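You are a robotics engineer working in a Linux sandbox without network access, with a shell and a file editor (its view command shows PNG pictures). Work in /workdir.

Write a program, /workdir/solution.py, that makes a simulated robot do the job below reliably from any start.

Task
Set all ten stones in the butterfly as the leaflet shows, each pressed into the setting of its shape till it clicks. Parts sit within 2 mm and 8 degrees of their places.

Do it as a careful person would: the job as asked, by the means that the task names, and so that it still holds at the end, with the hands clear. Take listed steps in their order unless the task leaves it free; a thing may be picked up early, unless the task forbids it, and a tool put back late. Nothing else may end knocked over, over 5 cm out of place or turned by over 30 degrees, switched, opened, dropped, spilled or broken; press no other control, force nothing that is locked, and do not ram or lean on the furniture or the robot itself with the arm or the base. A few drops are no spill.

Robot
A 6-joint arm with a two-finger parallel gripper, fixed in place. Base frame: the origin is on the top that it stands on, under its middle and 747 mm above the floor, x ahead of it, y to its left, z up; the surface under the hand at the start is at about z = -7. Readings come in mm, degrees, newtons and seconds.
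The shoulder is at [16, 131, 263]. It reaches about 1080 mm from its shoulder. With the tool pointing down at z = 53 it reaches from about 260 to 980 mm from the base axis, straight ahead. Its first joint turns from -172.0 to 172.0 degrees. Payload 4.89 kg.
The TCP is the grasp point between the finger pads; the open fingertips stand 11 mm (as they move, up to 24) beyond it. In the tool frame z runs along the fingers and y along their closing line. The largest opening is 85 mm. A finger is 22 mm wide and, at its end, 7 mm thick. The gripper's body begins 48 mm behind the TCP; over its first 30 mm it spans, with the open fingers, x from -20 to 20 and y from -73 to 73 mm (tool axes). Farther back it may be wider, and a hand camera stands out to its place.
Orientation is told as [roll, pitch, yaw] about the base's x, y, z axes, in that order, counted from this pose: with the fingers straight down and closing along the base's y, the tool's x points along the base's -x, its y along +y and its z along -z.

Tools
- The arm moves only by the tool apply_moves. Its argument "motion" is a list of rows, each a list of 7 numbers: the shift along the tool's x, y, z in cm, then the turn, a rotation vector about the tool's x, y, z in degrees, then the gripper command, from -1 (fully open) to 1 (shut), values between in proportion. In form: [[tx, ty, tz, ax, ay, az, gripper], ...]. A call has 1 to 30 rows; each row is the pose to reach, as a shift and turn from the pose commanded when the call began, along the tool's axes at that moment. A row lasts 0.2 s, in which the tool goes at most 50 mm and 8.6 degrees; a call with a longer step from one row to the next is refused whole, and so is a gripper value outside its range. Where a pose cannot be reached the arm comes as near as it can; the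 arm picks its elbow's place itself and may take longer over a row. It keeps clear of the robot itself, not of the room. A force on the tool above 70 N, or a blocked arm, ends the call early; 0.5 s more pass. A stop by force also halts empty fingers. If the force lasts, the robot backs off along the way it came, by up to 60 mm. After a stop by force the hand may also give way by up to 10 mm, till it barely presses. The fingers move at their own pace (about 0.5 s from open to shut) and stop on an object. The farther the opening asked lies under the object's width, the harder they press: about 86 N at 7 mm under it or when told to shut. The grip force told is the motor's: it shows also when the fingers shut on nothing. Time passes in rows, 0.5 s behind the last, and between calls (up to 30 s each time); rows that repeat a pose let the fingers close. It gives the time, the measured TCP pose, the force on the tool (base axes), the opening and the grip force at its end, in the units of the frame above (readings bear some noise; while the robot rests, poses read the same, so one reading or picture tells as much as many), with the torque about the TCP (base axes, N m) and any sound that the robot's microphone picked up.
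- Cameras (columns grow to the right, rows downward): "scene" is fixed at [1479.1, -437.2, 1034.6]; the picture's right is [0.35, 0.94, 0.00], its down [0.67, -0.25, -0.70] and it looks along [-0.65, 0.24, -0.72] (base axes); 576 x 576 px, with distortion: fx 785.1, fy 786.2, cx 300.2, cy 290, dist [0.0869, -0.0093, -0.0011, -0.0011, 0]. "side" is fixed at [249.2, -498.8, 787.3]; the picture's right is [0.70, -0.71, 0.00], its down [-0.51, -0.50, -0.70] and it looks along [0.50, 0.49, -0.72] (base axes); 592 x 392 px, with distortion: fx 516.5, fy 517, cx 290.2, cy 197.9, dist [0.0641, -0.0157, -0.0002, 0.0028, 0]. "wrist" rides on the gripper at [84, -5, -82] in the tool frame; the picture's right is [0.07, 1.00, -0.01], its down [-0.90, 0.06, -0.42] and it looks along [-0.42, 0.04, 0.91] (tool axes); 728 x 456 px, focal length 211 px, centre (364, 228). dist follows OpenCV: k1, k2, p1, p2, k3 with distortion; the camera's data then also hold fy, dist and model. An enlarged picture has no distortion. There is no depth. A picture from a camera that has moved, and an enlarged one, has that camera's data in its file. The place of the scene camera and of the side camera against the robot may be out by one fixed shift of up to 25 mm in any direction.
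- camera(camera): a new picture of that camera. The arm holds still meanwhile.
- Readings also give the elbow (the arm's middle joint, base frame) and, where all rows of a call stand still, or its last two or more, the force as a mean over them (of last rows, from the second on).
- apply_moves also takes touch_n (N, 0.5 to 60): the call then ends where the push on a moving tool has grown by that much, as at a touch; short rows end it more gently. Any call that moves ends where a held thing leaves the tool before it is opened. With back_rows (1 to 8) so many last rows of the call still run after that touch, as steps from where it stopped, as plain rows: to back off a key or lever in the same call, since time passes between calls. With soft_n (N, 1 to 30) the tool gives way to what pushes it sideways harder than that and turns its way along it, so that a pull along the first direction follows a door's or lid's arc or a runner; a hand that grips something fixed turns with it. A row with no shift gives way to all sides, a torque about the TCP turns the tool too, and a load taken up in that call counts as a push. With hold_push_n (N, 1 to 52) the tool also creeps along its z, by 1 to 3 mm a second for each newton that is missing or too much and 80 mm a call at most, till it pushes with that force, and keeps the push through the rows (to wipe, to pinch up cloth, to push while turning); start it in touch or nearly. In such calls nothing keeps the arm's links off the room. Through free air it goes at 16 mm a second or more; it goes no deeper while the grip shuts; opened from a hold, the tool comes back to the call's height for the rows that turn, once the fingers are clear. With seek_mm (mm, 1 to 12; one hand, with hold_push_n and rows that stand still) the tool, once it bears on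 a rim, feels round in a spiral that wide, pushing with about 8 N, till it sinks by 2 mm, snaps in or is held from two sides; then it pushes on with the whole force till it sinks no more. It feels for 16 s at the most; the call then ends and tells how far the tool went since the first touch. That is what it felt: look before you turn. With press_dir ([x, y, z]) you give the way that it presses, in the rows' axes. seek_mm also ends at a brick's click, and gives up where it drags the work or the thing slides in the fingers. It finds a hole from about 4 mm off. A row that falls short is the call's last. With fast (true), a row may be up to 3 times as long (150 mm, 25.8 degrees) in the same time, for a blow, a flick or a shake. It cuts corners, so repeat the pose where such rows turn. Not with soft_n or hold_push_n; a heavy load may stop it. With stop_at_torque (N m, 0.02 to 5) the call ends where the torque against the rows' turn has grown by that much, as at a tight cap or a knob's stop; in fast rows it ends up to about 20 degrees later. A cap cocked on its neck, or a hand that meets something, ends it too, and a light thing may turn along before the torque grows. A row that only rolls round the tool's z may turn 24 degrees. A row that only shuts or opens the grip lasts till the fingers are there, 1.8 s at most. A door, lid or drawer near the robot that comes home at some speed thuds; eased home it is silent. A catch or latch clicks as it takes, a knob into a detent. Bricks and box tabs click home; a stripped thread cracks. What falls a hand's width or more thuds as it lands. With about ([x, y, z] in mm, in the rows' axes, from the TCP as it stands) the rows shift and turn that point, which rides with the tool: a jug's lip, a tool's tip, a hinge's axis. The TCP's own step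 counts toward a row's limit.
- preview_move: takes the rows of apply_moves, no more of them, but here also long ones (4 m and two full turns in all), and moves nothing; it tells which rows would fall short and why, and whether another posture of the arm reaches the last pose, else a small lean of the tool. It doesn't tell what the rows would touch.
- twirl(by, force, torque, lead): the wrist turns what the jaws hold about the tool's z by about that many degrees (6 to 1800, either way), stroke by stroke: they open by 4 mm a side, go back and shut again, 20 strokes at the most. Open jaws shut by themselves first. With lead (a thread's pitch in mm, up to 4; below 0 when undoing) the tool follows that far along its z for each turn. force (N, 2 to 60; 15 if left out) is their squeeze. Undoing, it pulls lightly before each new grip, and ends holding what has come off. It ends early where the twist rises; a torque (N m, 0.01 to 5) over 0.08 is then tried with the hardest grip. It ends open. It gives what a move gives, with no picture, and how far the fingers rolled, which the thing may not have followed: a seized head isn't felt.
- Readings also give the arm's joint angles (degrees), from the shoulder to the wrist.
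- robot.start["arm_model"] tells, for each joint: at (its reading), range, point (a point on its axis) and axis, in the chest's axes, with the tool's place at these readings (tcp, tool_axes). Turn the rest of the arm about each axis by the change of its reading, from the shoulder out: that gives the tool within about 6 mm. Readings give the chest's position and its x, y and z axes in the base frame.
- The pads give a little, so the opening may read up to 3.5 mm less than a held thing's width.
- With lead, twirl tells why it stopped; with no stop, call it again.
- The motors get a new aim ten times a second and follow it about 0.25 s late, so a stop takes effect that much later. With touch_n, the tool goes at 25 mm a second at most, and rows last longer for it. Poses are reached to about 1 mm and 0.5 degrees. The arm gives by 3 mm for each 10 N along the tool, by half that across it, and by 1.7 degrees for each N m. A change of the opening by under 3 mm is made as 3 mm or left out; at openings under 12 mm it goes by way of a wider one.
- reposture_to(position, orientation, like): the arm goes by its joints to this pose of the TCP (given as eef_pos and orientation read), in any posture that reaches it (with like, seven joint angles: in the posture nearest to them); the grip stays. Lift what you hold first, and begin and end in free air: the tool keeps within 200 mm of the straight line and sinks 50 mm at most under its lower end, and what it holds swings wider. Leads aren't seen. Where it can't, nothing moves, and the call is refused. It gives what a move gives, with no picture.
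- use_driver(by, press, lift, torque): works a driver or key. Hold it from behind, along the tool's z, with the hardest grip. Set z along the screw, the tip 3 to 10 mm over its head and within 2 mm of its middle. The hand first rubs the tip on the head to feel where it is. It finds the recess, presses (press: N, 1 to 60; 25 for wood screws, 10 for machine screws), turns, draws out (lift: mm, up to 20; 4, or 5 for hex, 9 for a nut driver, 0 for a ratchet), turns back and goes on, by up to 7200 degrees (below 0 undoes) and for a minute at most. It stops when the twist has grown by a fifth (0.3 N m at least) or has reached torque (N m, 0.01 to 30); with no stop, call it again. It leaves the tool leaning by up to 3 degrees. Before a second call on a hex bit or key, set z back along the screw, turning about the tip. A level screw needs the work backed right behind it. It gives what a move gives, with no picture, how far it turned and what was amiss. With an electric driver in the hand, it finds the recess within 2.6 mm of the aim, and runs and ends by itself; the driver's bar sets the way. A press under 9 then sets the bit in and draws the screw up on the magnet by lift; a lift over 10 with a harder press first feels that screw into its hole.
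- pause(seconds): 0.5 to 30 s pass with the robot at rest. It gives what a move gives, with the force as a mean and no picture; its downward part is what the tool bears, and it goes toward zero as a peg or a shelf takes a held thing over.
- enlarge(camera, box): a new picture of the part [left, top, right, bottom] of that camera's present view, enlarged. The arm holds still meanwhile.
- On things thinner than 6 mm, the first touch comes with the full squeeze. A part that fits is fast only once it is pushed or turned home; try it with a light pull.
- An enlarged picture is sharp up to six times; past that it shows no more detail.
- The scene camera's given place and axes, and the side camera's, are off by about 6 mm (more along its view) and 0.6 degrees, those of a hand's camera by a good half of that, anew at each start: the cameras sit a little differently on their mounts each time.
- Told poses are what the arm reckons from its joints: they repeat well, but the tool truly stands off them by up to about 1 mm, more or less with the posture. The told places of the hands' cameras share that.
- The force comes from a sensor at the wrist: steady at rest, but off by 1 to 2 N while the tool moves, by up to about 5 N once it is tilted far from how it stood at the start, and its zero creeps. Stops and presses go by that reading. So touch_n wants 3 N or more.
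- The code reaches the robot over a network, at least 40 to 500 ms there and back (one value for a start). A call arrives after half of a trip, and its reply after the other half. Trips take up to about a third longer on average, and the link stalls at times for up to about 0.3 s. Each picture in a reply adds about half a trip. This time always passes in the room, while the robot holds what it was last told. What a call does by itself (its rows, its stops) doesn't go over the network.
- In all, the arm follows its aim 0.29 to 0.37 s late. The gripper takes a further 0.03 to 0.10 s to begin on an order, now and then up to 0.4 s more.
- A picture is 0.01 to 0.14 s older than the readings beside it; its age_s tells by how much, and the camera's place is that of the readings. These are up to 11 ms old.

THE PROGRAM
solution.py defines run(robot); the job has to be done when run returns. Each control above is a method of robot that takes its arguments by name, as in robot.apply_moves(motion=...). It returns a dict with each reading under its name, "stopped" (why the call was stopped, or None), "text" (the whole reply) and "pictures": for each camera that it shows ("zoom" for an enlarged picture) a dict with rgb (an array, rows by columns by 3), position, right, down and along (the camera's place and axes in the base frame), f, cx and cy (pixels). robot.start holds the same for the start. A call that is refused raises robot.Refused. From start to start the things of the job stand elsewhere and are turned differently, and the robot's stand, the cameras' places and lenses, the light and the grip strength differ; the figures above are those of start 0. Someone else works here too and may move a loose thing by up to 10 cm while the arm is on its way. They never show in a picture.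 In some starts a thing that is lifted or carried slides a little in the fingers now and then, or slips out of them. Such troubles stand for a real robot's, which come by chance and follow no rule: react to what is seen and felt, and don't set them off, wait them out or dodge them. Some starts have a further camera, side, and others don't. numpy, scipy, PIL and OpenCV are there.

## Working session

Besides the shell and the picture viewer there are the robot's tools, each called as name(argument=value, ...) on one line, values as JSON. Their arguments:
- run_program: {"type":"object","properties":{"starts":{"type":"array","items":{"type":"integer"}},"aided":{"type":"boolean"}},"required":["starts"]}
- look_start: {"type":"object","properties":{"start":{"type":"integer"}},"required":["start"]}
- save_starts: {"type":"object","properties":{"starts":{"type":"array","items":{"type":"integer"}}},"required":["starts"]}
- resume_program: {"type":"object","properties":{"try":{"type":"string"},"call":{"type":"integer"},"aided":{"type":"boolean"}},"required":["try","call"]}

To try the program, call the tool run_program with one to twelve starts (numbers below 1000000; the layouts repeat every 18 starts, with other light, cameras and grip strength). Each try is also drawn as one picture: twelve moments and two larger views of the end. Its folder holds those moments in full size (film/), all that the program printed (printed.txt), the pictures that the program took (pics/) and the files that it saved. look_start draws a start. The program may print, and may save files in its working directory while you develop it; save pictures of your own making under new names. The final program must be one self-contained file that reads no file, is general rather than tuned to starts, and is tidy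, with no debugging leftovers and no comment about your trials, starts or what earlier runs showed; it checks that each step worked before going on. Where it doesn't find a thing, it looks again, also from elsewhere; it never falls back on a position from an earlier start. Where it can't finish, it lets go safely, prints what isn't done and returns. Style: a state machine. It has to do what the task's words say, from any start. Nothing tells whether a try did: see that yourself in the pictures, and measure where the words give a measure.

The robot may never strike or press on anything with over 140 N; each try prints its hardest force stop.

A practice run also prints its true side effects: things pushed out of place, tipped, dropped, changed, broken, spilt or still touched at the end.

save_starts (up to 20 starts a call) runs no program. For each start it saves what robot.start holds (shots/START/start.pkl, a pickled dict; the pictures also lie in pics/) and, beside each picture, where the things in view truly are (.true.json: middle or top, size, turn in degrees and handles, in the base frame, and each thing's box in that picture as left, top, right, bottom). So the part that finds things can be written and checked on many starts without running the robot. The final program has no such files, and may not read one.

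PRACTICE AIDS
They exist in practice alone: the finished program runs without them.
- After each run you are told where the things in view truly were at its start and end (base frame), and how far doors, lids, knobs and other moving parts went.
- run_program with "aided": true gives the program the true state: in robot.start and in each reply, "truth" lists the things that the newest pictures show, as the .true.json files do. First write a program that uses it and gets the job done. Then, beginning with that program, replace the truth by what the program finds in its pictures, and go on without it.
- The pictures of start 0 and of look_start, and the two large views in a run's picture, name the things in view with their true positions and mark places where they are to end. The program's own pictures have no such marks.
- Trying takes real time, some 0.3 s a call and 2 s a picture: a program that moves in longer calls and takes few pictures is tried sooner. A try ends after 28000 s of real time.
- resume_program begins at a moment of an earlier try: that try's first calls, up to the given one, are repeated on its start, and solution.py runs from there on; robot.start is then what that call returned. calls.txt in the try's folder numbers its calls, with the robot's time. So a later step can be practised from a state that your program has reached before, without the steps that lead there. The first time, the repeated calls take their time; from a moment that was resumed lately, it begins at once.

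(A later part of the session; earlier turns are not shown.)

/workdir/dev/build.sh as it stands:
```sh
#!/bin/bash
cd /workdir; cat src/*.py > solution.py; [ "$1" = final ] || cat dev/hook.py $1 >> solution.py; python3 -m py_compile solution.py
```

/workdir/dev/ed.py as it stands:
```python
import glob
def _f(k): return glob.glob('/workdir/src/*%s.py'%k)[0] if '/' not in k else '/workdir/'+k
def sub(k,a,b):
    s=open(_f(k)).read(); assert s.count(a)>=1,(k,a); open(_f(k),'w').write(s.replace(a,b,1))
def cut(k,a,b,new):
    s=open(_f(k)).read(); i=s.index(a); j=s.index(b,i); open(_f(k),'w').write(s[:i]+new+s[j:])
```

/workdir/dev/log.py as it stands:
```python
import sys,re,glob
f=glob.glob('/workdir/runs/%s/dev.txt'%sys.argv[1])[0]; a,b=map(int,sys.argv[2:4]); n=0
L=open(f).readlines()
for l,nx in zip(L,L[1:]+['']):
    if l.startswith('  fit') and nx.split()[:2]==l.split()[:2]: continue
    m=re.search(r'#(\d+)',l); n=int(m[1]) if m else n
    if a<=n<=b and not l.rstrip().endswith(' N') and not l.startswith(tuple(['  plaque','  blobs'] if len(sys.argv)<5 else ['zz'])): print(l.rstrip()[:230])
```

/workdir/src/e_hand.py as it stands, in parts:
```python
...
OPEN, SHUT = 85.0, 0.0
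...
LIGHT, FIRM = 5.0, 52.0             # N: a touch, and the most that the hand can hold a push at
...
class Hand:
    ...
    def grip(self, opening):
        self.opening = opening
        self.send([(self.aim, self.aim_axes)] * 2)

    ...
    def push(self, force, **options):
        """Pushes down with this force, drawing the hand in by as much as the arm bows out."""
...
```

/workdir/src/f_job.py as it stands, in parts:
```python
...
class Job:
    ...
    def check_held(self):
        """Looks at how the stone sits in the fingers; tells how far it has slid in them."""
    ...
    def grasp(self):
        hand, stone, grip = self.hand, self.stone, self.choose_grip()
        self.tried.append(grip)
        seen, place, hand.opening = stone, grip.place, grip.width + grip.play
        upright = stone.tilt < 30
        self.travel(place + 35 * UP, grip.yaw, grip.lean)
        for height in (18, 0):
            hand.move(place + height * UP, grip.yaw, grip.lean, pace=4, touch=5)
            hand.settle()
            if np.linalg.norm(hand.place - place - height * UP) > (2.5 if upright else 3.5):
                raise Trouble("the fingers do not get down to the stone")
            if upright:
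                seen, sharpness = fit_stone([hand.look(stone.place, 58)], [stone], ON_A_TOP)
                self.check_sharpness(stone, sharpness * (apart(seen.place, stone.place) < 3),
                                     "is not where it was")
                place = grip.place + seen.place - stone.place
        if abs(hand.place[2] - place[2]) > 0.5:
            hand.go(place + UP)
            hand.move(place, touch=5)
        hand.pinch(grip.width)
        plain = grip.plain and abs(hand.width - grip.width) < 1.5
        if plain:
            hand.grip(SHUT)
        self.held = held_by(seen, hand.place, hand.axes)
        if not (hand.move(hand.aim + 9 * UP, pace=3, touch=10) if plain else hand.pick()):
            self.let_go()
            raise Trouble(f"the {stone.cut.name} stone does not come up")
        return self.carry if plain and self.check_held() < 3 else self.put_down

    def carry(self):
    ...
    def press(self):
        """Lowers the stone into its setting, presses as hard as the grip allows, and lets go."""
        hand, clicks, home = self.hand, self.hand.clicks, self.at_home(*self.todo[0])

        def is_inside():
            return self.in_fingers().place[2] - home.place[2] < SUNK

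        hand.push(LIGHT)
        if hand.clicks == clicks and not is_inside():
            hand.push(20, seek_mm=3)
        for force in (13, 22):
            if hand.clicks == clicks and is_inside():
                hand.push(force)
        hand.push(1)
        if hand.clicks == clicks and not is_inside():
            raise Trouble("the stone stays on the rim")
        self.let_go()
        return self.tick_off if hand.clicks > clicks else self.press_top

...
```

run_program(starts=[200,204,207,205], aided=true)

```text
start 200: the program ran to its end; ended at 1999 s after 1553 calls; force stops 0; side effects: none; picture: runs/035_start200/film.png
truly, at the start (base frame, mm): butterfly plaque middle [658.0, 191.0, 7.0], turned 28.0 degrees; long stone middle [473.0, 7.0, 4.0], turned -30.0 degrees; hexagon stone middle [920.0, 160.0, 4.0], turned 142.0 degrees; oval stone middle [831.0, 266.0, 4.0], turned -37.0 degrees; oval stone middle [584.0, 35.0, 4.0], turned -117.0 degrees; drop stone middle [841.0, 206.0, 4.0], turned -80.0 degrees; drop stone middle [882.0, 3.0, 4.0], turned -59.0 degrees; round stone middle [619.0, -16.0, 4.0], turned -127.0 degrees; round stone middle [545.0, 15.0, 4.0], turned 174.0 degrees; square stone middle [694.0, 30.0, 4.0], turned -18.0 degrees; square stone middle [811.0, -11.0, 4.0], turned -156.0 degrees; candle cup middle [375.0, 136.0, 19.0], turned 50.0 degrees; candle cup middle [412.0, 181.0, 19.0], turned 50.0 degrees; heart figure middle [327.0, 176.0, 30.0], turned 50.0 degrees; clover figure middle [364.0, 221.0, 31.0], turned 50.0 degrees; toadstool figure middle [402.0, 266.0, 30.0], turned 50.0 degrees
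truly, at the end (base frame, mm): butterfly plaque middle [658.0, 191.0, 7.0], turned 28.0 degrees; long stone middle [662.0, 184.0, 20.0], turned -153.0 degrees; hexagon stone middle [644.0, 218.0, 20.0], turned -152.0 degrees; oval stone middle [615.0, 189.0, 20.0], turned -152.0 degrees; oval stone middle [685.0, 226.0, 20.0], turned 27.0 degrees; drop stone middle [700.0, 182.0, 20.0], turned 27.0 degrees; drop stone middle [642.0, 152.0, 20.0], turned 27.0 degrees; round stone middle [575.0, 199.0, 20.0], turned -108.0 degrees; round stone middle [700.0, 264.0, 20.0], turned 50.0 degrees; square stone middle [737.0, 175.0, 20.0], turned 118.0 degrees; square stone middle [626.0, 117.0, 20.0], turned -152.0 degrees; leaflet middle [753.0, 443.0, 139.0], turned 8.0 degrees; candle cup middle [412.0, 181.0, 19.0], turned 50.0 degrees; candle cup middle [375.0, 136.0, 19.0], turned 50.0 degrees; figure rack middle [347.0, 235.0, 7.0], turned 50.0 degrees; heart figure middle [327.0, 176.0, 30.0], turned 50.0 degrees
Setback: DROPPED
Setback: DROPPED
Setback: stopped in row 1: the held thing left the tool; the commanded pose is now the measured one
Setback: stopped in row 10: the held thing left the tool; the commanded pose is now the measured one
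Setback: DROPPED
Setback: the oval stone is not where it was
Setback: DROPPED
Setback: DROPPED
Setback: DROPPED

start 204: the program ran to its end; ended at 2034 s after 1464 calls; force stops 0; side effects: none; picture: runs/035_start204/film.png
truly, at the start (base frame, mm): butterfly plaque middle [670.0, 75.0, 8.0], turned 14.0 degrees; long stone middle [457.0, 206.0, 4.0], turned -54.0 degrees; hexagon stone middle [563.0, -62.0, 4.0], turned -99.0 degrees; oval stone middle [452.0, 136.0, 4.0], turned 11.0 degrees; oval stone middle [429.0, -11.0, 4.0], turned 72.0 degrees; drop stone middle [845.0, -84.0, 4.0], turned -12.0 degrees; drop stone middle [857.0, -6.0, 4.0], turned -161.0 degrees; round stone middle [864.0, 145.0, 4.0], turned -52.0 degrees; round stone middle [878.0, 50.0, 4.0], turned 130.0 degrees; square stone middle [944.0, -2.0, 4.0], turned 23.0 degrees; square stone middle [401.0, -97.0, 4.0], turned -124.0 degrees; toadstool figure middle [364.0, 105.0, 31.0], turned 7.0 degrees; fish figure middle [355.0, 171.0, 28.0], turned 7.0 degrees; clover figure middle [301.0, 97.0, 32.0], turned 7.0 degrees; candle cup middle [310.0, 31.0, 19.0], turned 7.0 degrees; star figure middle [293.0, 163.0, 34.0], turned 7.0 degrees
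truly, at the end (base frame, mm): butterfly plaque middle [664.0, 70.0, 8.0], turned 14.0 degrees; long stone middle [666.0, 61.0, 22.0], turned -166.0 degrees; hexagon stone middle [656.0, 103.0, 22.0], turned 13.0 degrees; oval stone middle [702.0, 100.0, 22.0], turned 14.0 degrees; oval stone middle [616.0, 79.0, 22.0], turned 14.0 degrees; drop stone middle [707.0, 49.0, 22.0], turned 14.0 degrees; drop stone middle [635.0, 32.0, 22.0], turned 15.0 degrees; round stone middle [575.0, 100.0, 22.0], turned -54.0 degrees; round stone middle [729.0, 138.0, 22.0], turned -145.0 degrees; square stone middle [609.0, -2.0, 22.0], turned 14.0 degrees; square stone middle [746.0, 32.0, 22.0], turned -76.0 degrees; leaflet middle [639.0, 383.0, 136.0], turned -1.0 degrees; toadstool figure middle [364.0, 105.0, 31.0], turned 7.0 degrees; fish figure middle [355.0, 171.0, 28.0], turned 7.0 degrees; candle cup middle [310.0, 31.0, 19.0], turned 7.0 degrees; clover figure middle [301.0, 97.0, 32.0], turned 7.0 degrees
Setback: DROPPED
Setback: DROPPED
Setback: DROPPED
Setback: DROPPED
Setback: stopped in row 15: the held thing left the tool; the commanded pose is now the measured one
Setback: stopped in row 11: the held thing left the tool; the commanded pose is now the measured one
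Setback: DROPPED

start 207: the program ran to its end; ended at 2453 s after 1460 calls; force stops 0; side effects: none; picture: runs/035_start207/film.png
truly, at the start (base frame, mm): butterfly plaque middle [632.0, 137.0, 11.0], turned 10.0 degrees; long stone middle [887.0, 69.0, 7.0], turned 65.0 degrees; hexagon stone middle [816.0, -39.0, 7.0], turned -81.0 degrees; oval stone middle [699.0, -57.0, 7.0], turned -172.0 degrees; oval stone middle [905.0, 251.0, 7.0], turned -125.0 degrees; drop stone middle [456.0, -80.0, 7.0], turned 127.0 degrees; drop stone middle [637.0, -27.0, 7.0], turned 40.0 degrees; round stone middle [383.0, -112.0, 7.0], turned 157.0 degrees; round stone middle [789.0, -7.0, 7.0], turned -99.0 degrees; square stone middle [494.0, 89.0, 7.0], turned 18.0 degrees; square stone middle [380.0, 56.0, 7.0], turned 61.0 degrees
truly, at the end (base frame, mm): butterfly plaque middle [632.0, 137.0, 11.0], turned 10.0 degrees; long stone middle [633.0, 128.0, 25.0], turned 9.0 degrees; hexagon stone middle [626.0, 171.0, 25.0], turned 69.0 degrees; oval stone middle [671.0, 164.0, 25.0], turned 9.0 degrees; oval stone middle [585.0, 149.0, 25.0], turned -170.0 degrees; drop stone middle [601.0, 101.0, 25.0], turned 9.0 degrees; drop stone middle [673.0, 114.0, 25.0], turned 10.0 degrees; round stone middle [546.0, 173.0, 25.0], turned 146.0 degrees; round stone middle [700.0, 200.0, 25.0], turned 166.0 degrees; square stone middle [710.0, 94.0, 25.0], turned -80.0 degrees; square stone middle [573.0, 70.0, 25.0], turned 99.0 degrees; leaflet middle [693.0, 404.0, 127.0], turned 8.0 degrees; resin bottle middle [391.0, 187.0, 50.0], turned -16.0 degrees; toadstool figure middle [293.0, 161.0, 35.0], turned 2.0 degrees; fish figure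 middle [290.0, 228.0, 32.0], turned 2.0 degrees
Setback: DROPPED
Setback: stopped in row 16: the held thing left the tool; the commanded pose is now the measured one
Setback: DROPPED
Setback: DROPPED
Setback: stopped in row 11: the held thing left the tool; the commanded pose is now the measured one
Setback: DROPPED
Setback: DROPPED
Setback: DROPPED
Setback: stopped in row 4: the held thing left the tool; the commanded pose is now the measured one

start 205: the program ran to its end; ended at 1975 s after 1348 calls; force stops 0; side effects: none; picture: runs/035_start205/film.png
truly, at the start (base frame, mm): butterfly plaque middle [649.0, 143.0, 3.0], turned 175.0 degrees; long stone middle [543.0, -3.0, 0.0], turned 123.0 degrees; hexagon stone middle [687.0, 0.0, 0.0], turned 120.0 degrees; oval stone middle [470.0, 55.0, 0.0], turned -98.0 degrees; oval stone middle [809.0, 89.0, 0.0], turned 82.0 degrees; drop stone middle [358.0, 22.0, 0.0], turned 17.0 degrees; drop stone middle [581.0, -75.0, 0.0], turned -10.0 degrees; round stone middle [873.0, 77.0, 0.0], turned 61.0 degrees; round stone middle [343.0, 173.0, 0.0], turned -173.0 degrees; square stone middle [798.0, -60.0, 0.0], turned 37.0 degrees; square stone middle [448.0, -21.0, 0.0], turned 21.0 degrees; leaflet middle [557.0, 387.0, 117.0], turned -5.0 degrees; fish figure middle [276.0, 209.0, 23.0], turned -4.0 degrees; candle middle [254.0, 271.0, 37.0], turned -4.0 degrees; lab beaker middle [257.0, 384.0, 40.0], turned 18.0 degrees; toadstool figure middle [272.0, 146.0, 26.0], turned -4.0 degrees
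truly, at the end (base frame, mm): butterfly plaque middle [650.0, 145.0, 3.0], turned 174.0 degrees; long stone middle [651.0, 153.0, 17.0], turned 174.0 degrees; hexagon stone middle [646.0, 111.0, 17.0], turned -6.0 degrees; oval stone middle [691.0, 120.0, 17.0], turned -6.0 degrees; oval stone middle [604.0, 129.0, 17.0], turned 174.0 degrees; drop stone middle [689.0, 170.0, 17.0], turned 174.0 degrees; drop stone middle [617.0, 178.0, 17.0], turned 174.0 degrees; round stone middle [567.0, 103.0, 17.0], turned -74.0 degrees; round stone middle [722.0, 87.0, 17.0], turned 151.0 degrees; square stone middle [725.0, 193.0, 17.0], turned 84.0 degrees; square stone middle [587.0, 207.0, 17.0], turned 84.0 degrees; leaflet middle [557.0, 387.0, 117.0], turned -5.0 degrees; fish figure middle [276.0, 209.0, 23.0], turned -4.0 degrees; toadstool figure middle [272.0, 146.0, 26.0], turned -4.0 degrees; candle middle [254.0, 271.0, 37.0], turned -4.0 degrees; star figure middle [216.0, 213.0, 28.0], turned -4.0 degrees
Setback: DROPPED
Setback: the hexagon stone is not where it was
Setback: DROPPED
Setback: DROPPED
Setback: DROPPED
Setback: DROPPED
Setback: DROPPED
```

```bash
cd /workdir && python3 dev/rep.py 035 | cut -c1-210; grep -h "LEFT AT" runs/035*/dev.txt | tr -d '\n'
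```

```text
035_start200 END real=1908 {'calibrate': 1, 'survey': 10, 'put_down': 7, 'study': 7, 'press': 10, 'press_top': 10} snap@ 52 52 52 52 52 52 42 42 52 52 seeks 0 minclear 11
    #384   !! put_down Trouble('stopped in row 1: the held thing left the tool; the commanded pose is now the measured 
    #487   !! put_down Trouble('stopped in row 10: the held thing left the tool; the commanded pose is now the measured
    #790   !! grasp Trouble('the oval stone is not where it was')
035_start204 END real=2009 {'calibrate': 1, 'survey': 8, 'study': 10, 'put_down': 8, 'press': 10, 'press_top': 11} snap@ 42 52 52 52 52 52 52 52 42 52 seeks 1 minclear 1
    #1053   !! put_down Trouble('stopped in row 11: the held thing left the tool; the commanded pose is now the measured
035_start205 END real=1878 {'calibrate': 1, 'survey': 8, 'put_down': 7, 'study': 11, 'press': 10} snap@ 13 13 13 22 13 22 13 13 13 13 seeks 0 minclear 0
    #264   !! grasp Trouble('the hexagon stone is not where it was')
035_start207 END real=2159 {'calibrate': 1, 'survey': 10, 'put_down': 8, 'study': 10, 'press': 10} snap@ 13 13 22 22 22 22 5 22 22 13 seeks 0 minclear 5
    #212   !! put_down Trouble('stopped in row 16: the held thing left the tool; the commanded pose is now the measured
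    #661   !! put_down Trouble('stopped in row 11: the held thing left the tool; the commanded pose is now the measured
    #1319   !! put_down Trouble('stopped in row 4: the held thing left the tool; the commanded pose is now the measured 
  LEFT AT [305.2, -35.7, 35.8]  LEFT AT [280.4, 70.1, 35.8]  LEFT AT [304.8, -20.0, 35.8]  LEFT AT [286.1, 26.6, 35.8]  LEFT AT [275.4, 22.0, 35.8]  LEFT AT [296.8, -46.3, 35.8]  LEFT AT [289.9, -88.5, 34.0]  LEFT AT [285.1, -93.6, 34.0]  LEFT AT [296.3, -118.4, 34.0]  LEFT AT [299.8, -118.1, 34.0]  LEFT AT [269.8, -79.6, 34.0]  LEFT AT [334.6, -9.9, 31.0]  LEFT AT [263.6, -28.7, 31.0]  LEFT AT [339.2, -10.8, 31.0]  LEFT AT [322.8, -19.6, 31.0]  LEFT AT [329.5, 14.4, 31.0]  LEFT AT [321.5, -19.8, 31.0]  LEFT AT [292.7, -33.8, 37.9]  LEFT AT [303.4, -66.9, 37.9]  LEFT AT [322.4, -86.6, 37.9]  LEFT AT [287.1, -88.9, 37.9]  LEFT AT [312.7, -33.6, 37.9]  LEFT AT [319.0, -8.2, 37.9]
```

```bash
cd /workdir && for s in 200 204 207 205; do awk '/fit #/{f=$0} /^GRASP/{o=""} /choose/{o=$0; sub(/.*\] /,"",o); t=f; sub(/.*TRUE.*\] /,"",t); o="tilt/" t " " o} /^GRASP/{n=$5} /  grip/{g=g" "$3"/"$5} /^GRASP/{g=""} /  pick/{printf "\n%s %s |%s | pick %s/%s", n, o, g, $3, $4} /!! put_down/{printf "  LOST"}' runs/035_start$s/dev.txt | sed 's/tilt\/[-0-9.]* //; s/ play [0-9.]* plain 0//; s/yaw [-0-9]* //' | cut -c1-150; done; python3 dev/log.py 035_start204 1053 1250 | grep -B8 "left the tool" | tail -10 | cut -c1-170
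```

```text
long tilt 0 lean -25 width 14.6 cost 2.43 | 14.8/16.9 14.8/16.6 | pick 14.8/16.1
hexagon tilt 0 lean 25 width 17.4 cost 2.66 | 17.2/25.8 | pick 17.2/25.5  LOST
hexagon tilt 90 lean -25 width 17.4 cost 2.91 | 17.2/20.0 17.2/16.8 17.2/26.7 | pick 17.2/26.4  LOST
hexagon tilt 90 lean 0 width 17.4 cost 2.15 | 17.2/17.8 17.2/16.3 17.2/26.6 | pick 17.2/26.4
drop tilt 0 lean -25 width 28.8 cost 2.62 | 28.7/27.0 | pick 28.7/27.3
round tilt 0 lean -25 width 15.2 cost 2.44 | 15.1/18.2 15.1/18.1 | pick 15.1/18.3
square tilt 0 lean -25 width 14.1 cost 2.42 | 13.9/16.8 13.9/16.9 | pick 13.9/17.3

long tilt 0 lean 25 width 16.4 cost 2.47 | 16.4/6.0 16.4/32.5 | pick 16.4/32.1
hexagon tilt 0 lean -25 width 16.9 cost 2.42 | 16.8/10.5 16.8/34.7 | pick 16.8/34.4
oval tilt 0 lean -25 width 23.9 cost 2.46 | 23.6/8.0 23.6/26.6 | pick 23.6/26.6
drop tilt 0 lean -25 width 21.1 cost 2.42 | 21.2/20.0 21.2/29.2 | pick 21.2/29.3
round tilt 180 lean -25 width 17.1 cost 7.93 | 16.8/20.3 16.8/29.6 | pick 16.8/29.5  LOST
round tilt 180 lean -25 width 17.1 cost 7.92 | 16.8/19.6 16.8/29.6 | pick 16.8/29.6
round tilt 90 lean 0 width 17.3 cost 2.01 | 17.2/5.1 17.2/25.0 17.2/47.4 | pick 17.2/46.7
square tilt 0 lean 25 width 15.8 cost 2.46 | 15.6/20.3 15.6/29.5 | pick 15.6/29.5

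long tilt 0 lean -25 width 16.2 cost 2.43 | 16.3/4.9 16.0/35.6 | pick 16.3/37.6  LOST
long tilt 4 lean 0 width 16.3 cost 0.67 | 16.3/6.1 16.0/29.7 | pick 16.0/29.9
hexagon tilt 0 lean -25 width 16.7 cost 2.42 | 16.7/9.7 16.7/38.4 | pick 16.7/38.3
oval tilt 0 lean -25 width 23.6 cost 2.46 | 23.6/6.7 23.6/28.9 | pick 23.6/29.0  LOST
drop tilt 0 lean -25 width 20.9 cost 2.42 | 20.9/83.2 20.9/38.4 | pick 20.9/38.5
round tilt 0 lean -25 width 16.9 cost 2.44 | 16.7/11.4 16.7/39.3 | pick 16.7/38.6
square tilt 0 lean -25 width 15.6 cost 2.42 | 15.6/9.6 15.6/38.0 | pick 15.6/38.1  LOST
square tilt 0 lean -25 width 15.6 cost 2.42 | 15.6/10.6 15.6/30.7 | pick 15.6/30.8

long tilt 0 lean -25 width 16.2 cost 2.59 | 16.0/4.7 16.0/22.5 | pick 16.0/22.3
hexagon tilt 0 lean -25 width 16.7 cost 2.42 | 16.7/8.8 16.7/24.0 | pick 16.7/24.3
oval tilt 0 lean -25 width 23.6 cost 2.46 | 23.6/5.7 23.6/22.7 23.6/39.1 | pick 23.6/39.1
drop tilt 0 lean -25 width 20.9 cost 2.42 | 20.9/9.7 20.9/24.3 20.9/41.3 | pick 20.9/41.5
round tilt 0 lean -25 width 16.8 cost 2.44 | 16.7/9.3 16.7/24.9 | pick 16.7/24.5
square tilt 0 lean -25 width 15.6 cost 2.43 | 15.6/18.3 15.6/25.7 | pick 15.6/26.3
    #1053 {} [566.7, -56.1, 60.3] [-1.0, -0.7, 1.1] 12.4 stopped in row 11: the held thing left the tool; the commanded pose is now the measured one
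  !! put_down Trouble('stopped in row 11: the held thing left the tool; the commanded pose is now the measured one')
```

```bash
cd /workdir && grep -h -B2 -A4 "^    #.*left the tool" runs/035*/dev.txt | grep -v "!!\|plaque" | cut -c1-100; python3 dev/log.py 035_start207 640 670 | cut -c1-150 | head -12
```

```text
  pick True 17.2 25.5 [278.5, 76.3, 42.3]
PUT_DOWN #382 t=478 real=443 hexagon [278.5, 76.3, 42.3] -22.0 17.2
    #384 {} [291.6, 81.3, 82.0] [0.5, -1.0, 0.5] 16.0 stopped in row 1: the held thing left the tool
RECOVER #384 t=480 real=446 hexagon [291.6, 81.3, 82.0] -22.0 16.0
  grip 0.0 0.0 F 22.0 [0.1, -0.7, 0.9] clear 45 swing 6
--
  pick True 17.2 26.4 [242.7, 105.5, 41.0]
PUT_DOWN #483 t=604 real=558 hexagon [242.7, 105.5, 41.0] 157.6 17.2
    #487 {} [611.6, 124.4, 101.6] [-0.6, -0.2, -0.4] 9.2 stopped in row 10: the held thing left the 
RECOVER #487 t=614 real=567 hexagon [611.6, 124.4, 101.6] -28.5 9.2
  grip 0.0 0.0 F 22.1 [-0.6, -0.4, -0.1] clear 45 swing 28
--
GRASP #563 t=695 real=655 hexagon [582.9, 88.3, 107.9] -80.9 0.0
  choose [586.4, 112.4, 38.6] yaw 1 lean 0 width 17.4 play 9.0 plain 0 cost 2.15
    #569 {} [586.6, 112.7, 38.5] [-0.3, -0.4, 0.4] 17.2 stopped in row 2: the held thing left the to
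  grip 15.9 17.2 F 17.8 [-0.3, -0.4, 0.4] clear 45 swing -3
  grip 12.7 17.2 F 16.3 [0.2, -0.3, 0.2] clear 45 swing -3
  grip 9.5 17.2 F 26.6 [-0.5, -0.4, -0.1] clear 45 swing -3
  pick True 17.2 26.4 [586.6, 112.4, 54.9]
--
  fit #659 [585.1, 35.5, 6.9] yaw 62.4 tilt 0.0 sharp 0.65 d [-0.2, 0.1, 0.0] -0.2 TRUE [584.0, 35.0
  fit #662 [585.1, 35.5, 6.9] yaw 62.4 tilt 0.0 sharp 0.73 d [-0.1, 0.0, 0.0] -0.2 TRUE [584.0, 35.0
    #663 {} [585.3, 35.6, 26.8] [0.1, -0.5, 0.5] 21.2 stopped in row 2: the held thing left the tool
  grip 19.8 21.2 F 2.5 [0.1, -0.5, 0.5] clear 45 swing 107
  grip 16.6 21.2 F 16.5 [-0.1, -0.4, 0.3] clear 45 swing 107
  grip 0.0 21.2 F 27.0 [-0.2, -0.1, 0.5] clear 45 swing 107
  fit #667 [584.9, 35.5, 15.8] yaw 62.4 tilt 0.0 sharp 0.57 d [-0.1, -0.1, -0.0] -0.0 TRUE [584.0, 3
--
  fit #749 [830.9, 267.0, 6.9] yaw 143.3 tilt 0.0 sharp 0.62 d [-0.0, -0.1, 0.0] 0.1 TRUE [831.0, 26
  fit #752 [830.9, 267.2, 6.9] yaw 143.1 tilt 0.0 sharp 0.75 d [0.1, 0.0, -0.0] -0.1 TRUE [831.0, 26
    #753 {} [831.2, 267.3, 27.1] [-0.1, 0.2, 0.2] 21.2 stopped in row 2: the held thing left the too
  grip 19.8 21.2 F 16.2 [-0.1, 0.2, 0.2] clear 32 swing 47
  grip 0.0 21.2 F 27.7 [-0.1, 0.1, 0.0] clear 32 swing 47
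  fit #756 [830.9, 267.4, 15.5] yaw 143.1 tilt 0.0 sharp 0.62 d [0.0, 0.3, 0.1] -0.0 TRUE [831.0, 26
CARRY #756 t=954 real=892 oval [831.1, 267.3, 35.8] -37.1 21.2
--
  fit #866 [373.9, -14.7, 6.9] yaw 82.2 tilt 0.0 sharp 0.67 d [0.2, -0.2, 0.0] -0.1 TRUE [373.0, -15
  fit #869 [373.7, -14.7, 6.9] yaw 82.0 tilt 0.0 sharp 0.75 d [0.2, -0.4, -0.0] -0.3 TRUE [373.0, -1
    #872 {} [373.8, -14.2, 26.4] [-0.8, 0.1, 2.2] 21.2 stopped in row 2: the held thing left the too
  grip 19.8 21.2 F 16.2 [-0.8, 0.1, 2.2] clear 45 swing 70
  grip 0.0 21.2 F 28.1 [-0.1, -0.2, 0.2] clear 45 swing 70
  fit #875 [373.3, -14.6, 15.7] yaw 82.5 tilt 0.0 sharp 0.61 d [-0.1, 0.2, -0.0] 0.5 TRUE [373.0, -1
CARRY #875 t=1103 real=1025 oval [373.2, -14.0, 35.2] -97.8 21.2
--
  fit #555 [428.8, -10.8, 6.2] yaw 72.4 tilt 0.0 sharp 0.69 d [-0.3, -0.2, 0.0] 0.1 TRUE [429.0, -11
  fit #558 [429.0, -10.9, 6.2] yaw 72.4 tilt 0.0 sharp 0.80 d [-0.4, 0.0, 0.0] 0.0 TRUE [429.0, -11.
    #559 {} [429.2, -10.6, 25.8] [0.1, -0.6, 0.7] 23.6 stopped in row 2: the held thing left the too
  grip 22.4 23.6 F 5.1 [0.1, -0.6, 0.7] clear 7 swing 85
  grip 19.2 23.6 F 25.7 [0.1, -0.6, 1.2] clear 7 swing 85
  grip 0.0 23.6 F 71.9 [0.0, -0.3, 0.9] clear 7 swing 85
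  fit #563 [429.0, -11.1, 14.9] yaw 72.4 tilt 0.0 sharp 0.62 d [0.0, 0.2, 0.0] 0.0 TRUE [429.0, -11.
--
  fit #637 [687.1, 8.4, 21.6] yaw 1.0 tilt 0.0 sharp 0.73 d [0.2, 0.2, -0.0] -0.1 TRUE [687.0, 8.0, 
  fit #640 [687.0, 8.4, 21.6] yaw 1.2 tilt 0.0 sharp 0.66 d [0.3, 0.2, -0.0] 0.1 TRUE [687.0, 8.0, 1
    #641 {} [687.3, 8.1, 41.1] [-0.1, -0.6, 1.3] 23.6 stopped in row 2: the held thing left the tool
  grip 22.4 23.6 F 3.7 [-0.1, -0.6, 1.3] clear 14 swing -13
  grip 19.2 23.6 F 30.4 [-0.1, -0.5, 1.0] clear 14 swing -13
  grip 0.0 23.6 F 72.3 [0.0, -0.4, 1.0] clear 14 swing -13
  fit #645 [687.2, 8.2, 30.0] yaw 1.1 tilt 0.0 sharp 0.52 d [0.0, -0.2, 0.1] -0.1 TRUE [688.0, 7.0, 
--
  grip 0.0 16.8 F 74.8 [0.1, -0.9, 1.1] clear 21 swing -168
  fit #902 [877.2, 50.3, 16.0] yaw -2.9 tilt 0.0 sharp 0.56 d [-0.0, 0.5, -0.0] -19.5 TRUE [877.0, 5
    #905 {} [433.3, -101.1, 59.4] [0.2, -0.4, 0.7] 0.0 stopped in row 15: the held thing left the to
RECOVER #905 t=1276 real=1248 round [433.3, -101.1, 59.4] -86.1 0.0
  grip 0.0 0.0 F 58.4 [-0.2, -0.4, 0.3] clear 39 swing 51
--
  pick True 16.8 29.5 [427.3, -100.0, 40.9]
PUT_DOWN #1050 t=1471 real=1446 round [427.3, -100.0, 40.9] 28.1 16.8
    #1053 {} [566.7, -56.1, 60.3] [-1.0, -0.7, 1.1] 12.4 stopped in row 11: the held thing left the 
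RECOVER #1053 t=1476 real=1450 round [566.7, -56.1, 60.3] -38.6 12.4
  grip 0.0 0.0 F 57.4 [-0.6, -1.0, 0.6] clear 29 swing 17
--
  fit #105 [543.1, -3.1, 3.0] yaw 123.1 tilt 0.0 sharp 0.72 d [-0.0, 0.3, -0.0] 0.1 TRUE [543.0, -3.
  fit #108 [543.1, -2.9, 3.0] yaw 123.1 tilt 0.0 sharp 0.75 d [-0.2, 0.5, -0.0] 0.1 TRUE [543.0, -3.
    #109 {} [542.7, -3.5, 22.6] [0.1, -1.1, 0.0] 16.3 stopped in row 2: the held thing left the tool
  grip 14.7 16.3 F 4.1 [0.1, -1.1, 0.0] clear 39 swing -50
  grip 11.5 16.0 F 22.9 [0.2, -1.2, 0.2] clear 39 swing -50
  grip 0.0 16.0 F 68.8 [0.1, -1.1, 0.5] clear 39 swing -50
  fit #113 [543.3, -3.1, 12.3] yaw 123.2 tilt 0.0 sharp 0.59 d [0.1, -0.1, 0.0] 0.0 TRUE [543.0, -3.
--
  pick True 16.3 37.6 [290.1, -37.7, 44.7]
PUT_DOWN #209 t=349 real=294 long [290.1, -37.7, 44.7] -133.9 16.3
    #212 {} [649.2, 74.8, 63.5] [-1.2, 0.6, 0.0] 11.0 stopped in row 16: the held thing left the too
RECOVER #212 t=356 real=302 long [649.2, 74.8, 63.5] -134.0 11.0
  grip 0.0 0.0 F 66.7 [-1.3, 0.2, -0.1] clear 45 swing 128
--
  pick True 23.6 29.0 [317.8, -93.1, 44.9]
PUT_DOWN #658 t=1107 real=967 oval [317.8, -93.1, 44.9] -122.9 23.6
    #661 {} [516.6, -2.1, 63.7] [-1.3, -0.2, 0.4] 19.4 stopped in row 11: the held thing left the to
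RECOVER #661 t=1113 real=973 oval [516.6, -2.1, 63.7] -123.2 19.4
  grip 0.0 0.0 F 62.7 [-1.3, -0.5, 0.4] clear 45 swing 106
--
  fit #904 [273.1, -63.5, 10.0] yaw 41.4 tilt 0.0 sharp 0.65 d [0.1, -0.5, -0.0] 0.5 TRUE [272.0, -6
  grip 19.4 20.9 F 83.2 [0.4, -0.7, 1.7] clear 45 swing 170
    #906 {} [281.9, -72.3, 29.4] [0.2, -1.0, 0.8] 20.9 stopped in row 1: the held thing left the too
  grip 16.2 20.9 F 38.4 [0.1, -1.1, 0.9] clear 45 swing 170
  pick True 20.9 38.5 [281.8, -72.4, 43.2]
PUT_DOWN #914 t=1538 real=1351 drop [281.8, -72.4, 43.2] -216.1 20.9
--
  pick True 15.6 38.1 [304.3, -17.7, 44.2]
PUT_DOWN #1317 t=2226 real=1971 square [304.3, -17.7, 44.2] 97.5 15.6
    #1319 {} [354.6, -21.7, 63.4] [-2.0, -0.7, -0.5] 10.6 stopped in row 4: the held thing left the 
RECOVER #1319 t=2229 real=1974 square [354.6, -21.7, 63.4] 97.7 10.6
  grip 0.0 0.0 F 70.2 [-2.1, -0.8, -1.3] clear 45 swing -132
--
  fit #1395 [325.7, -88.8, 10.0] yaw 35.9 tilt 0.0 sharp 0.54 d [0.4, -0.7, -0.2] -0.5 TRUE [325.0, 
  fit #1398 [325.8, -88.9, 10.0] yaw 35.8 tilt 0.0 sharp 0.53 d [0.6, -0.6, -0.3] -0.6 TRUE [325.0, 
    #1399 {} [332.2, -89.5, 28.8] [-0.8, -0.6, 0.9] 15.6 stopped in row 2: the held thing left the t
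  grip 14.1 15.6 F 10.6 [-0.8, -0.6, 0.9] clear 45 swing 155
  grip 10.9 15.6 F 30.7 [-1.0, -0.6, 1.0] clear 45 swing 155
  pick True 15.6 30.8 [332.3, -89.7, 44.5]
PUT_DOWN #1408 t=2362 real=2076 square [332.3, -89.7, 44.5] -188.9 15.6
  fit #640 [314.3, -99.0, 10.2] yaw 56.6 tilt 1.1 sharp 0.40 d [-4.2, -2.3, 6.0] -177.4 TRUE [314.0, -99.0, 7.0] 57.0 tilt 0
GRASP #640 t=1067 real=941 oval [336.3, -101.0, 109.4] 9.0 0.0
  choose [318.0, -93.5, 28.6] yaw -123 lean -25 width 23.6 play 9.0 plain 0 cost 2.46
  fit #645 [314.4, -98.4, 10.2] yaw 56.4 tilt 0.0 sharp 0.54 d [0.5, -0.3, -0.2] -0.2 TRUE [314.0, -99.0, 7.0] 57.0 tilt 0
  fit #648 [314.2, -98.7, 10.2] yaw 56.9 tilt 0.0 sharp 0.55 d [0.2, -0.3, -0.1] 0.2 TRUE [314.0, -99.0, 7.0] 57.0 tilt 0
  grip 22.1 23.6 F 6.7 [-1.2, 0.6, 2.3] clear 45 swing 97
  grip 18.9 23.6 F 28.9 [-1.5, 0.5, 2.3] clear 45 swing 97
  pick True 23.6 29.0 [317.8, -93.1, 44.9]
PUT_DOWN #658 t=1107 real=967 oval [317.8, -93.1, 44.9] -122.9 23.6
    #661 {} [516.6, -2.1, 63.7] [-1.3, -0.2, 0.4] 19.4 stopped in row 11: the held thing left the tool; the commanded pose is now the measured one
  !! put_down Trouble('stopped in row 11: the held thing left the tool; the commanded pose is now the measured one')
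RECOVER #661 t=1113 real=973 oval [516.6, -2.1, 63.7] -123.2 19.4
```

```bash
cd /workdir && cat > /tmp/e6.py <<'EOF'
exec(open('/workdir/dev/ed.py').read())
sub('job',"""        return self.carry if plain and self.check_held() < 3 else self.put_down
""","""        if not plain and abs(hand.width - grip.width) < 1:
            hand.grip(SHUT)
        return self.carry if plain and self.check_held() < 3 else self.put_down
""")
EOF
python3 /tmp/e6.py; dev/build.sh; for s in 204 205; do grep "plaque #" runs/035_start$s/dev.txt | awk '{k=$3" "$4; gsub(/[\[,]/,"",k); split(k,a," "); if (NR>1 && ((a[1]-x)^2+(a[2]-y)^2)>4) print $2,x,y,"->",a[1],a[2]; x=a[1]; y=a[2]}'; echo; done; python3 dev/log.py 035_start200 786 790 | cut -c1-150;  python3 dev/log.py 035_start205 250 264 | cut -c1-150
```

```text
#13 663.2 75.0 -> 661.2 75.2
#13 662.4 75.0 -> 664.9 74.8
#28 664.8 74.8 -> 669.7 75.4
#134 669.8 75.5 -> 389.9 -227.9
#138 389.9 -227.9 -> 669.4 75.6
#305 669.8 75.0 -> 390.8 -204.0
#309 390.8 -204.0 -> 669.5 75.5
#483 669.5 75.0 -> 352.4 -203.2
#487 352.4 -203.2 -> 669.3 75.5
#695 669.2 75.4 -> 677.1 78.6
#695 677.1 78.6 -> 521.2 -21.7
#699 521.2 -21.7 -> 669.8 75.9
#793 670.1 74.9 -> 663.9 69.9
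#909 663.8 70.5 -> 465.1 -82.3
#912 465.1 -82.3 -> 663.6 70.2
#1271 663.4 70.0 -> 431.9 1.6
#1275 431.9 1.6 -> 663.6 70.5

#13 647.9 145.1 -> 646.1 146.5
#13 646.1 146.6 -> 648.6 146.6
#28 648.6 146.6 -> 649.9 143.4
#123 649.8 143.5 -> 370.0 -86.8
#127 370.0 -86.8 -> 649.9 143.3
#353 649.6 143.0 -> 412.6 89.0
#357 412.6 89.0 -> 649.7 143.1
#524 649.8 142.9 -> 384.8 -79.2
#528 384.8 -79.2 -> 650.2 143.4
#723 650.5 143.7 -> 410.8 -111.9
#727 410.8 -111.9 -> 650.5 143.8
#926 650.2 143.7 -> 444.1 -32.7
#930 444.1 -32.7 -> 650.2 143.7
#1133 650.6 143.9 -> 423.1 -120.9
#1137 423.1 -120.9 -> 650.6 144.5

  fit #790 [301.9, -37.6, 6.9] yaw 76.5 tilt 0.0 sharp 0.02 d [-0.2, 0.2, 0.1] -1.6 TRUE [373.0, -15.0, 4.0] -98.0 tilt 0
  !! grasp Trouble('the oval stone is not where it was')
RECOVER #790 t=1004 real=940 oval [308.2, -38.7, 44.2] -191.9 40.0
  grip 0.0 0.0 F 22.1 [1.5, -0.1, 0.9] clear 45 swing 162
  fit #252 [651.2, 151.4, 27.5] yaw 174.2 tilt 0.2 sharp 0.54 d [0.1, 0.2, 0.1] 0.0 TRUE [651.0, 152.0, 24.0] 174.0 tilt 0
PRESS #252 t=352 real=329 long [651.0, 151.6, 47.4] -95.2 16.0
    #253 {'hold_push_n': 5.0} [651.1, 151.8, 41.2] [-0.4, -0.3, 3.6] 16.0
    #254 {'hold_push_n': 13} [650.6, 151.7, 40.2] [-0.1, -0.7, 14.5] 16.0 heard: snap
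    #255 {'hold_push_n': 1} [650.6, 151.7, 40.2] [0.4, -0.6, 0.8] 16.0
  grip 22.0 22.0 F 0.0 [-0.5, -0.6, 0.9] clear 45 swing 97
LOCATE #257 t=362 real=338 hexagon [650.3, 151.9, 56.8] -95.0 22.0
  fit #260 [686.9, -0.1, 3.0] yaw -0.4 tilt 0.0 sharp 0.69 d [-0.1, -0.0, -0.0] -0.4 TRUE [687.0, 0.0, 0.0] 120.0 tilt 0
GRASP #260 t=365 real=341 hexagon [687.6, -47.0, 102.4] -95.1 0.0
  choose [686.9, -0.1, 22.8] yaw -120 lean 0 width 16.7 play 9.0 plain 1 cost 0.02
  fit #264 [687.0, 0.5, 3.0] yaw -2.1 tilt 0.0 sharp 0.03 d [0.5, -0.3, 0.0] -1.7 TRUE [635.0, -10.0, 0.0] 132.0 tilt 0
  !! grasp Trouble('the hexagon stone is not where it was')
RECOVER #264 t=370 real=345 hexagon [686.8, -0.3, 40.5] -120.5 25.8
  grip 0.0 0.0 F 54.5 [-0.6, 0.5, 0.2] clear 45 swing 108
```

```bash
cd /workdir && python3 dev/log.py 035_start204 762 806 x | cut -c1-200
```

```text
  fit #762 [856.7, -5.6, 6.2] yaw -160.7 tilt 0.0 sharp 0.68 d [0.1, -0.1, -0.0] -0.7 TRUE [857.0, -6.0, 4.0] -161.0 tilt 0
GRASP #762 t=1056 real=1015 drop [849.3, -52.6, 106.4] -91.7 0.0
  choose [851.1, 5.4, 25.7] yaw -58 lean 0 width 21.1 play 9.0 plain 1 cost 0.36
  fit #766 [856.7, -5.7, 6.2] yaw -160.9 tilt 0.0 sharp 0.66 d [-0.1, -0.1, 0.0] -0.2 TRUE [857.0, -6.0, 4.0] -161.0 tilt 0
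  fit #769 [856.6, -5.5, 6.2] yaw -160.7 tilt 0.0 sharp 0.68 d [0.1, 0.0, 0.0] 0.0 TRUE [857.0, -6.0, 4.0] -161.0 tilt 0
  grip 19.6 21.2 F 20.2 [-0.4, -0.2, 0.4] clear 1 swing 48
  grip 0.0 21.2 F 73.2 [-0.2, -0.5, 0.7] clear 1 swing 48
  fit #773 [856.7, -5.7, 15.0] yaw -160.5 tilt 0.0 sharp 0.51 d [-0.2, 0.1, -0.2] 0.2 TRUE [857.0, -6.0, 13.0] -161.0 tilt 0
CARRY #773 t=1069 real=1030 drop [851.1, 4.8, 34.3] -57.7 21.2
  plaque #777 [670.2, 74.9, 13.8] yaw 13.8 S 1.085 share 0.96 TRUE [670.0, 75.0, 8.0] 14.0 tilt 0
ALIGN #777 t=1077 real=1039 drop [645.6, 26.8, 60.0] 116.6 21.2
  fit #778 [641.6, 37.9, 40.6] yaw 13.2 tilt 0.4 sharp 0.54 d [0.1, -0.3, 0.1] -0.4 TRUE [641.0, 38.0, 38.0] 14.0 tilt 0
  plaque #781 [670.1, 74.9, 13.5] yaw 13.8 S 1.085 share 0.95 TRUE [670.0, 75.0, 8.0] 14.0 tilt 0
  fit #782 [642.1, 36.5, 31.7] yaw 13.6 tilt 0.5 sharp 0.53 d [-0.4, 0.0, -0.4] -0.1 TRUE [642.0, 36.0, 29.0] 14.0 tilt 0
PRESS #782 t=1080 real=1044 drop [646.4, 25.1, 50.7] 117.0 21.2
    #783 {'hold_push_n': 5.0} [645.8, 25.4, 45.6] [-0.5, -0.1, 0.6] 21.2
    #784 {'hold_push_n': 20, 'seek_mm': 3} [639.5, 20.3, 44.1] [4.2, -2.4, 12.6] 21.2 the tool went since the first touch: [-6.0, -5.3, 0.0]
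    #785 {'hold_push_n': 13} [639.5, 20.4, 44.1] [4.0, -2.2, 12.6] 21.2
    #786 {'hold_push_n': 22} [639.5, 20.6, 44.0] [3.2, -2.7, 22.1] 21.2
    #787 {'hold_push_n': 1} [639.5, 20.7, 44.2] [4.9, -1.5, 1.1] 21.2
  grip 27.2 27.6 F 0.0 [-0.1, -0.1, 0.0] clear 45 swing -130
PRESS_TOP #789 t=1101 real=1068 drop [638.7, 22.3, 58.7] 118.1 27.6
  grip 0.0 0.0 F 62.8 [0.0, -0.7, 0.8] clear 45 swing -128
  plaque #793 [663.9, 69.9, 14.0] yaw 13.7 S 1.085 share 0.98 TRUE [664.0, 70.0, 8.0] 14.0 tilt 0
PRESS_TOP #793 t=1104 real=1071 drop [641.4, 34.4, 59.8] 118.1 0.0
  grip 0.0 0.0 F 62.3 [0.1, -0.3, 0.4] clear 45 swing -129
  plaque #797 [664.0, 69.7, 13.7] yaw 13.7 S 1.085 share 0.97 TRUE [664.0, 70.0, 8.0] 14.0 tilt 0
    #799 {'hold_push_n': 5.0} [636.9, 28.2, 54.0] [-0.8, -0.4, 5.2] 0.0
    #800 {'hold_push_n': 22} [636.6, 27.9, 53.8] [-0.5, 0.8, 21.4] 0.0
    #801 {'hold_push_n': 32} [636.1, 27.6, 53.6] [0.3, -0.8, 32.4] 0.0
    #802 {'hold_push_n': 42} [636.1, 27.7, 53.3] [-0.9, -1.5, 43.6] 0.0
    #803 {'hold_push_n': 52.0} [636.2, 28.1, 52.6] [0.1, 0.2, 50.8] 0.0 heard: snap
    #804 {'hold_push_n': 1} [636.2, 28.3, 53.0] [0.0, -0.6, 1.0] 0.0
LOCATE #805 t=1122 real=1091 drop [636.2, 28.3, 59.4] 118.1 0.0
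```

```bash
cd /workdir && cat > /tmp/e7.py <<'EOF'
exec(open('/workdir/dev/ed.py').read())
sub('job',"""        hand.push(LIGHT)
        if hand.clicks == clicks and not is_inside():
            hand.push(20, seek_mm=3)
""","""        hand.push(LIGHT)
        for force, options in ((9, {}), (20, {"seek_mm": 3})):
            if hand.clicks == clicks and not is_inside():
                hand.push(force, **options)
""")
EOF
python3 /tmp/e7.py; dev/build.sh; rm -rf /tmp/src_bak3; cp -r src /tmp/src_bak3
```

```text
(no output)
```

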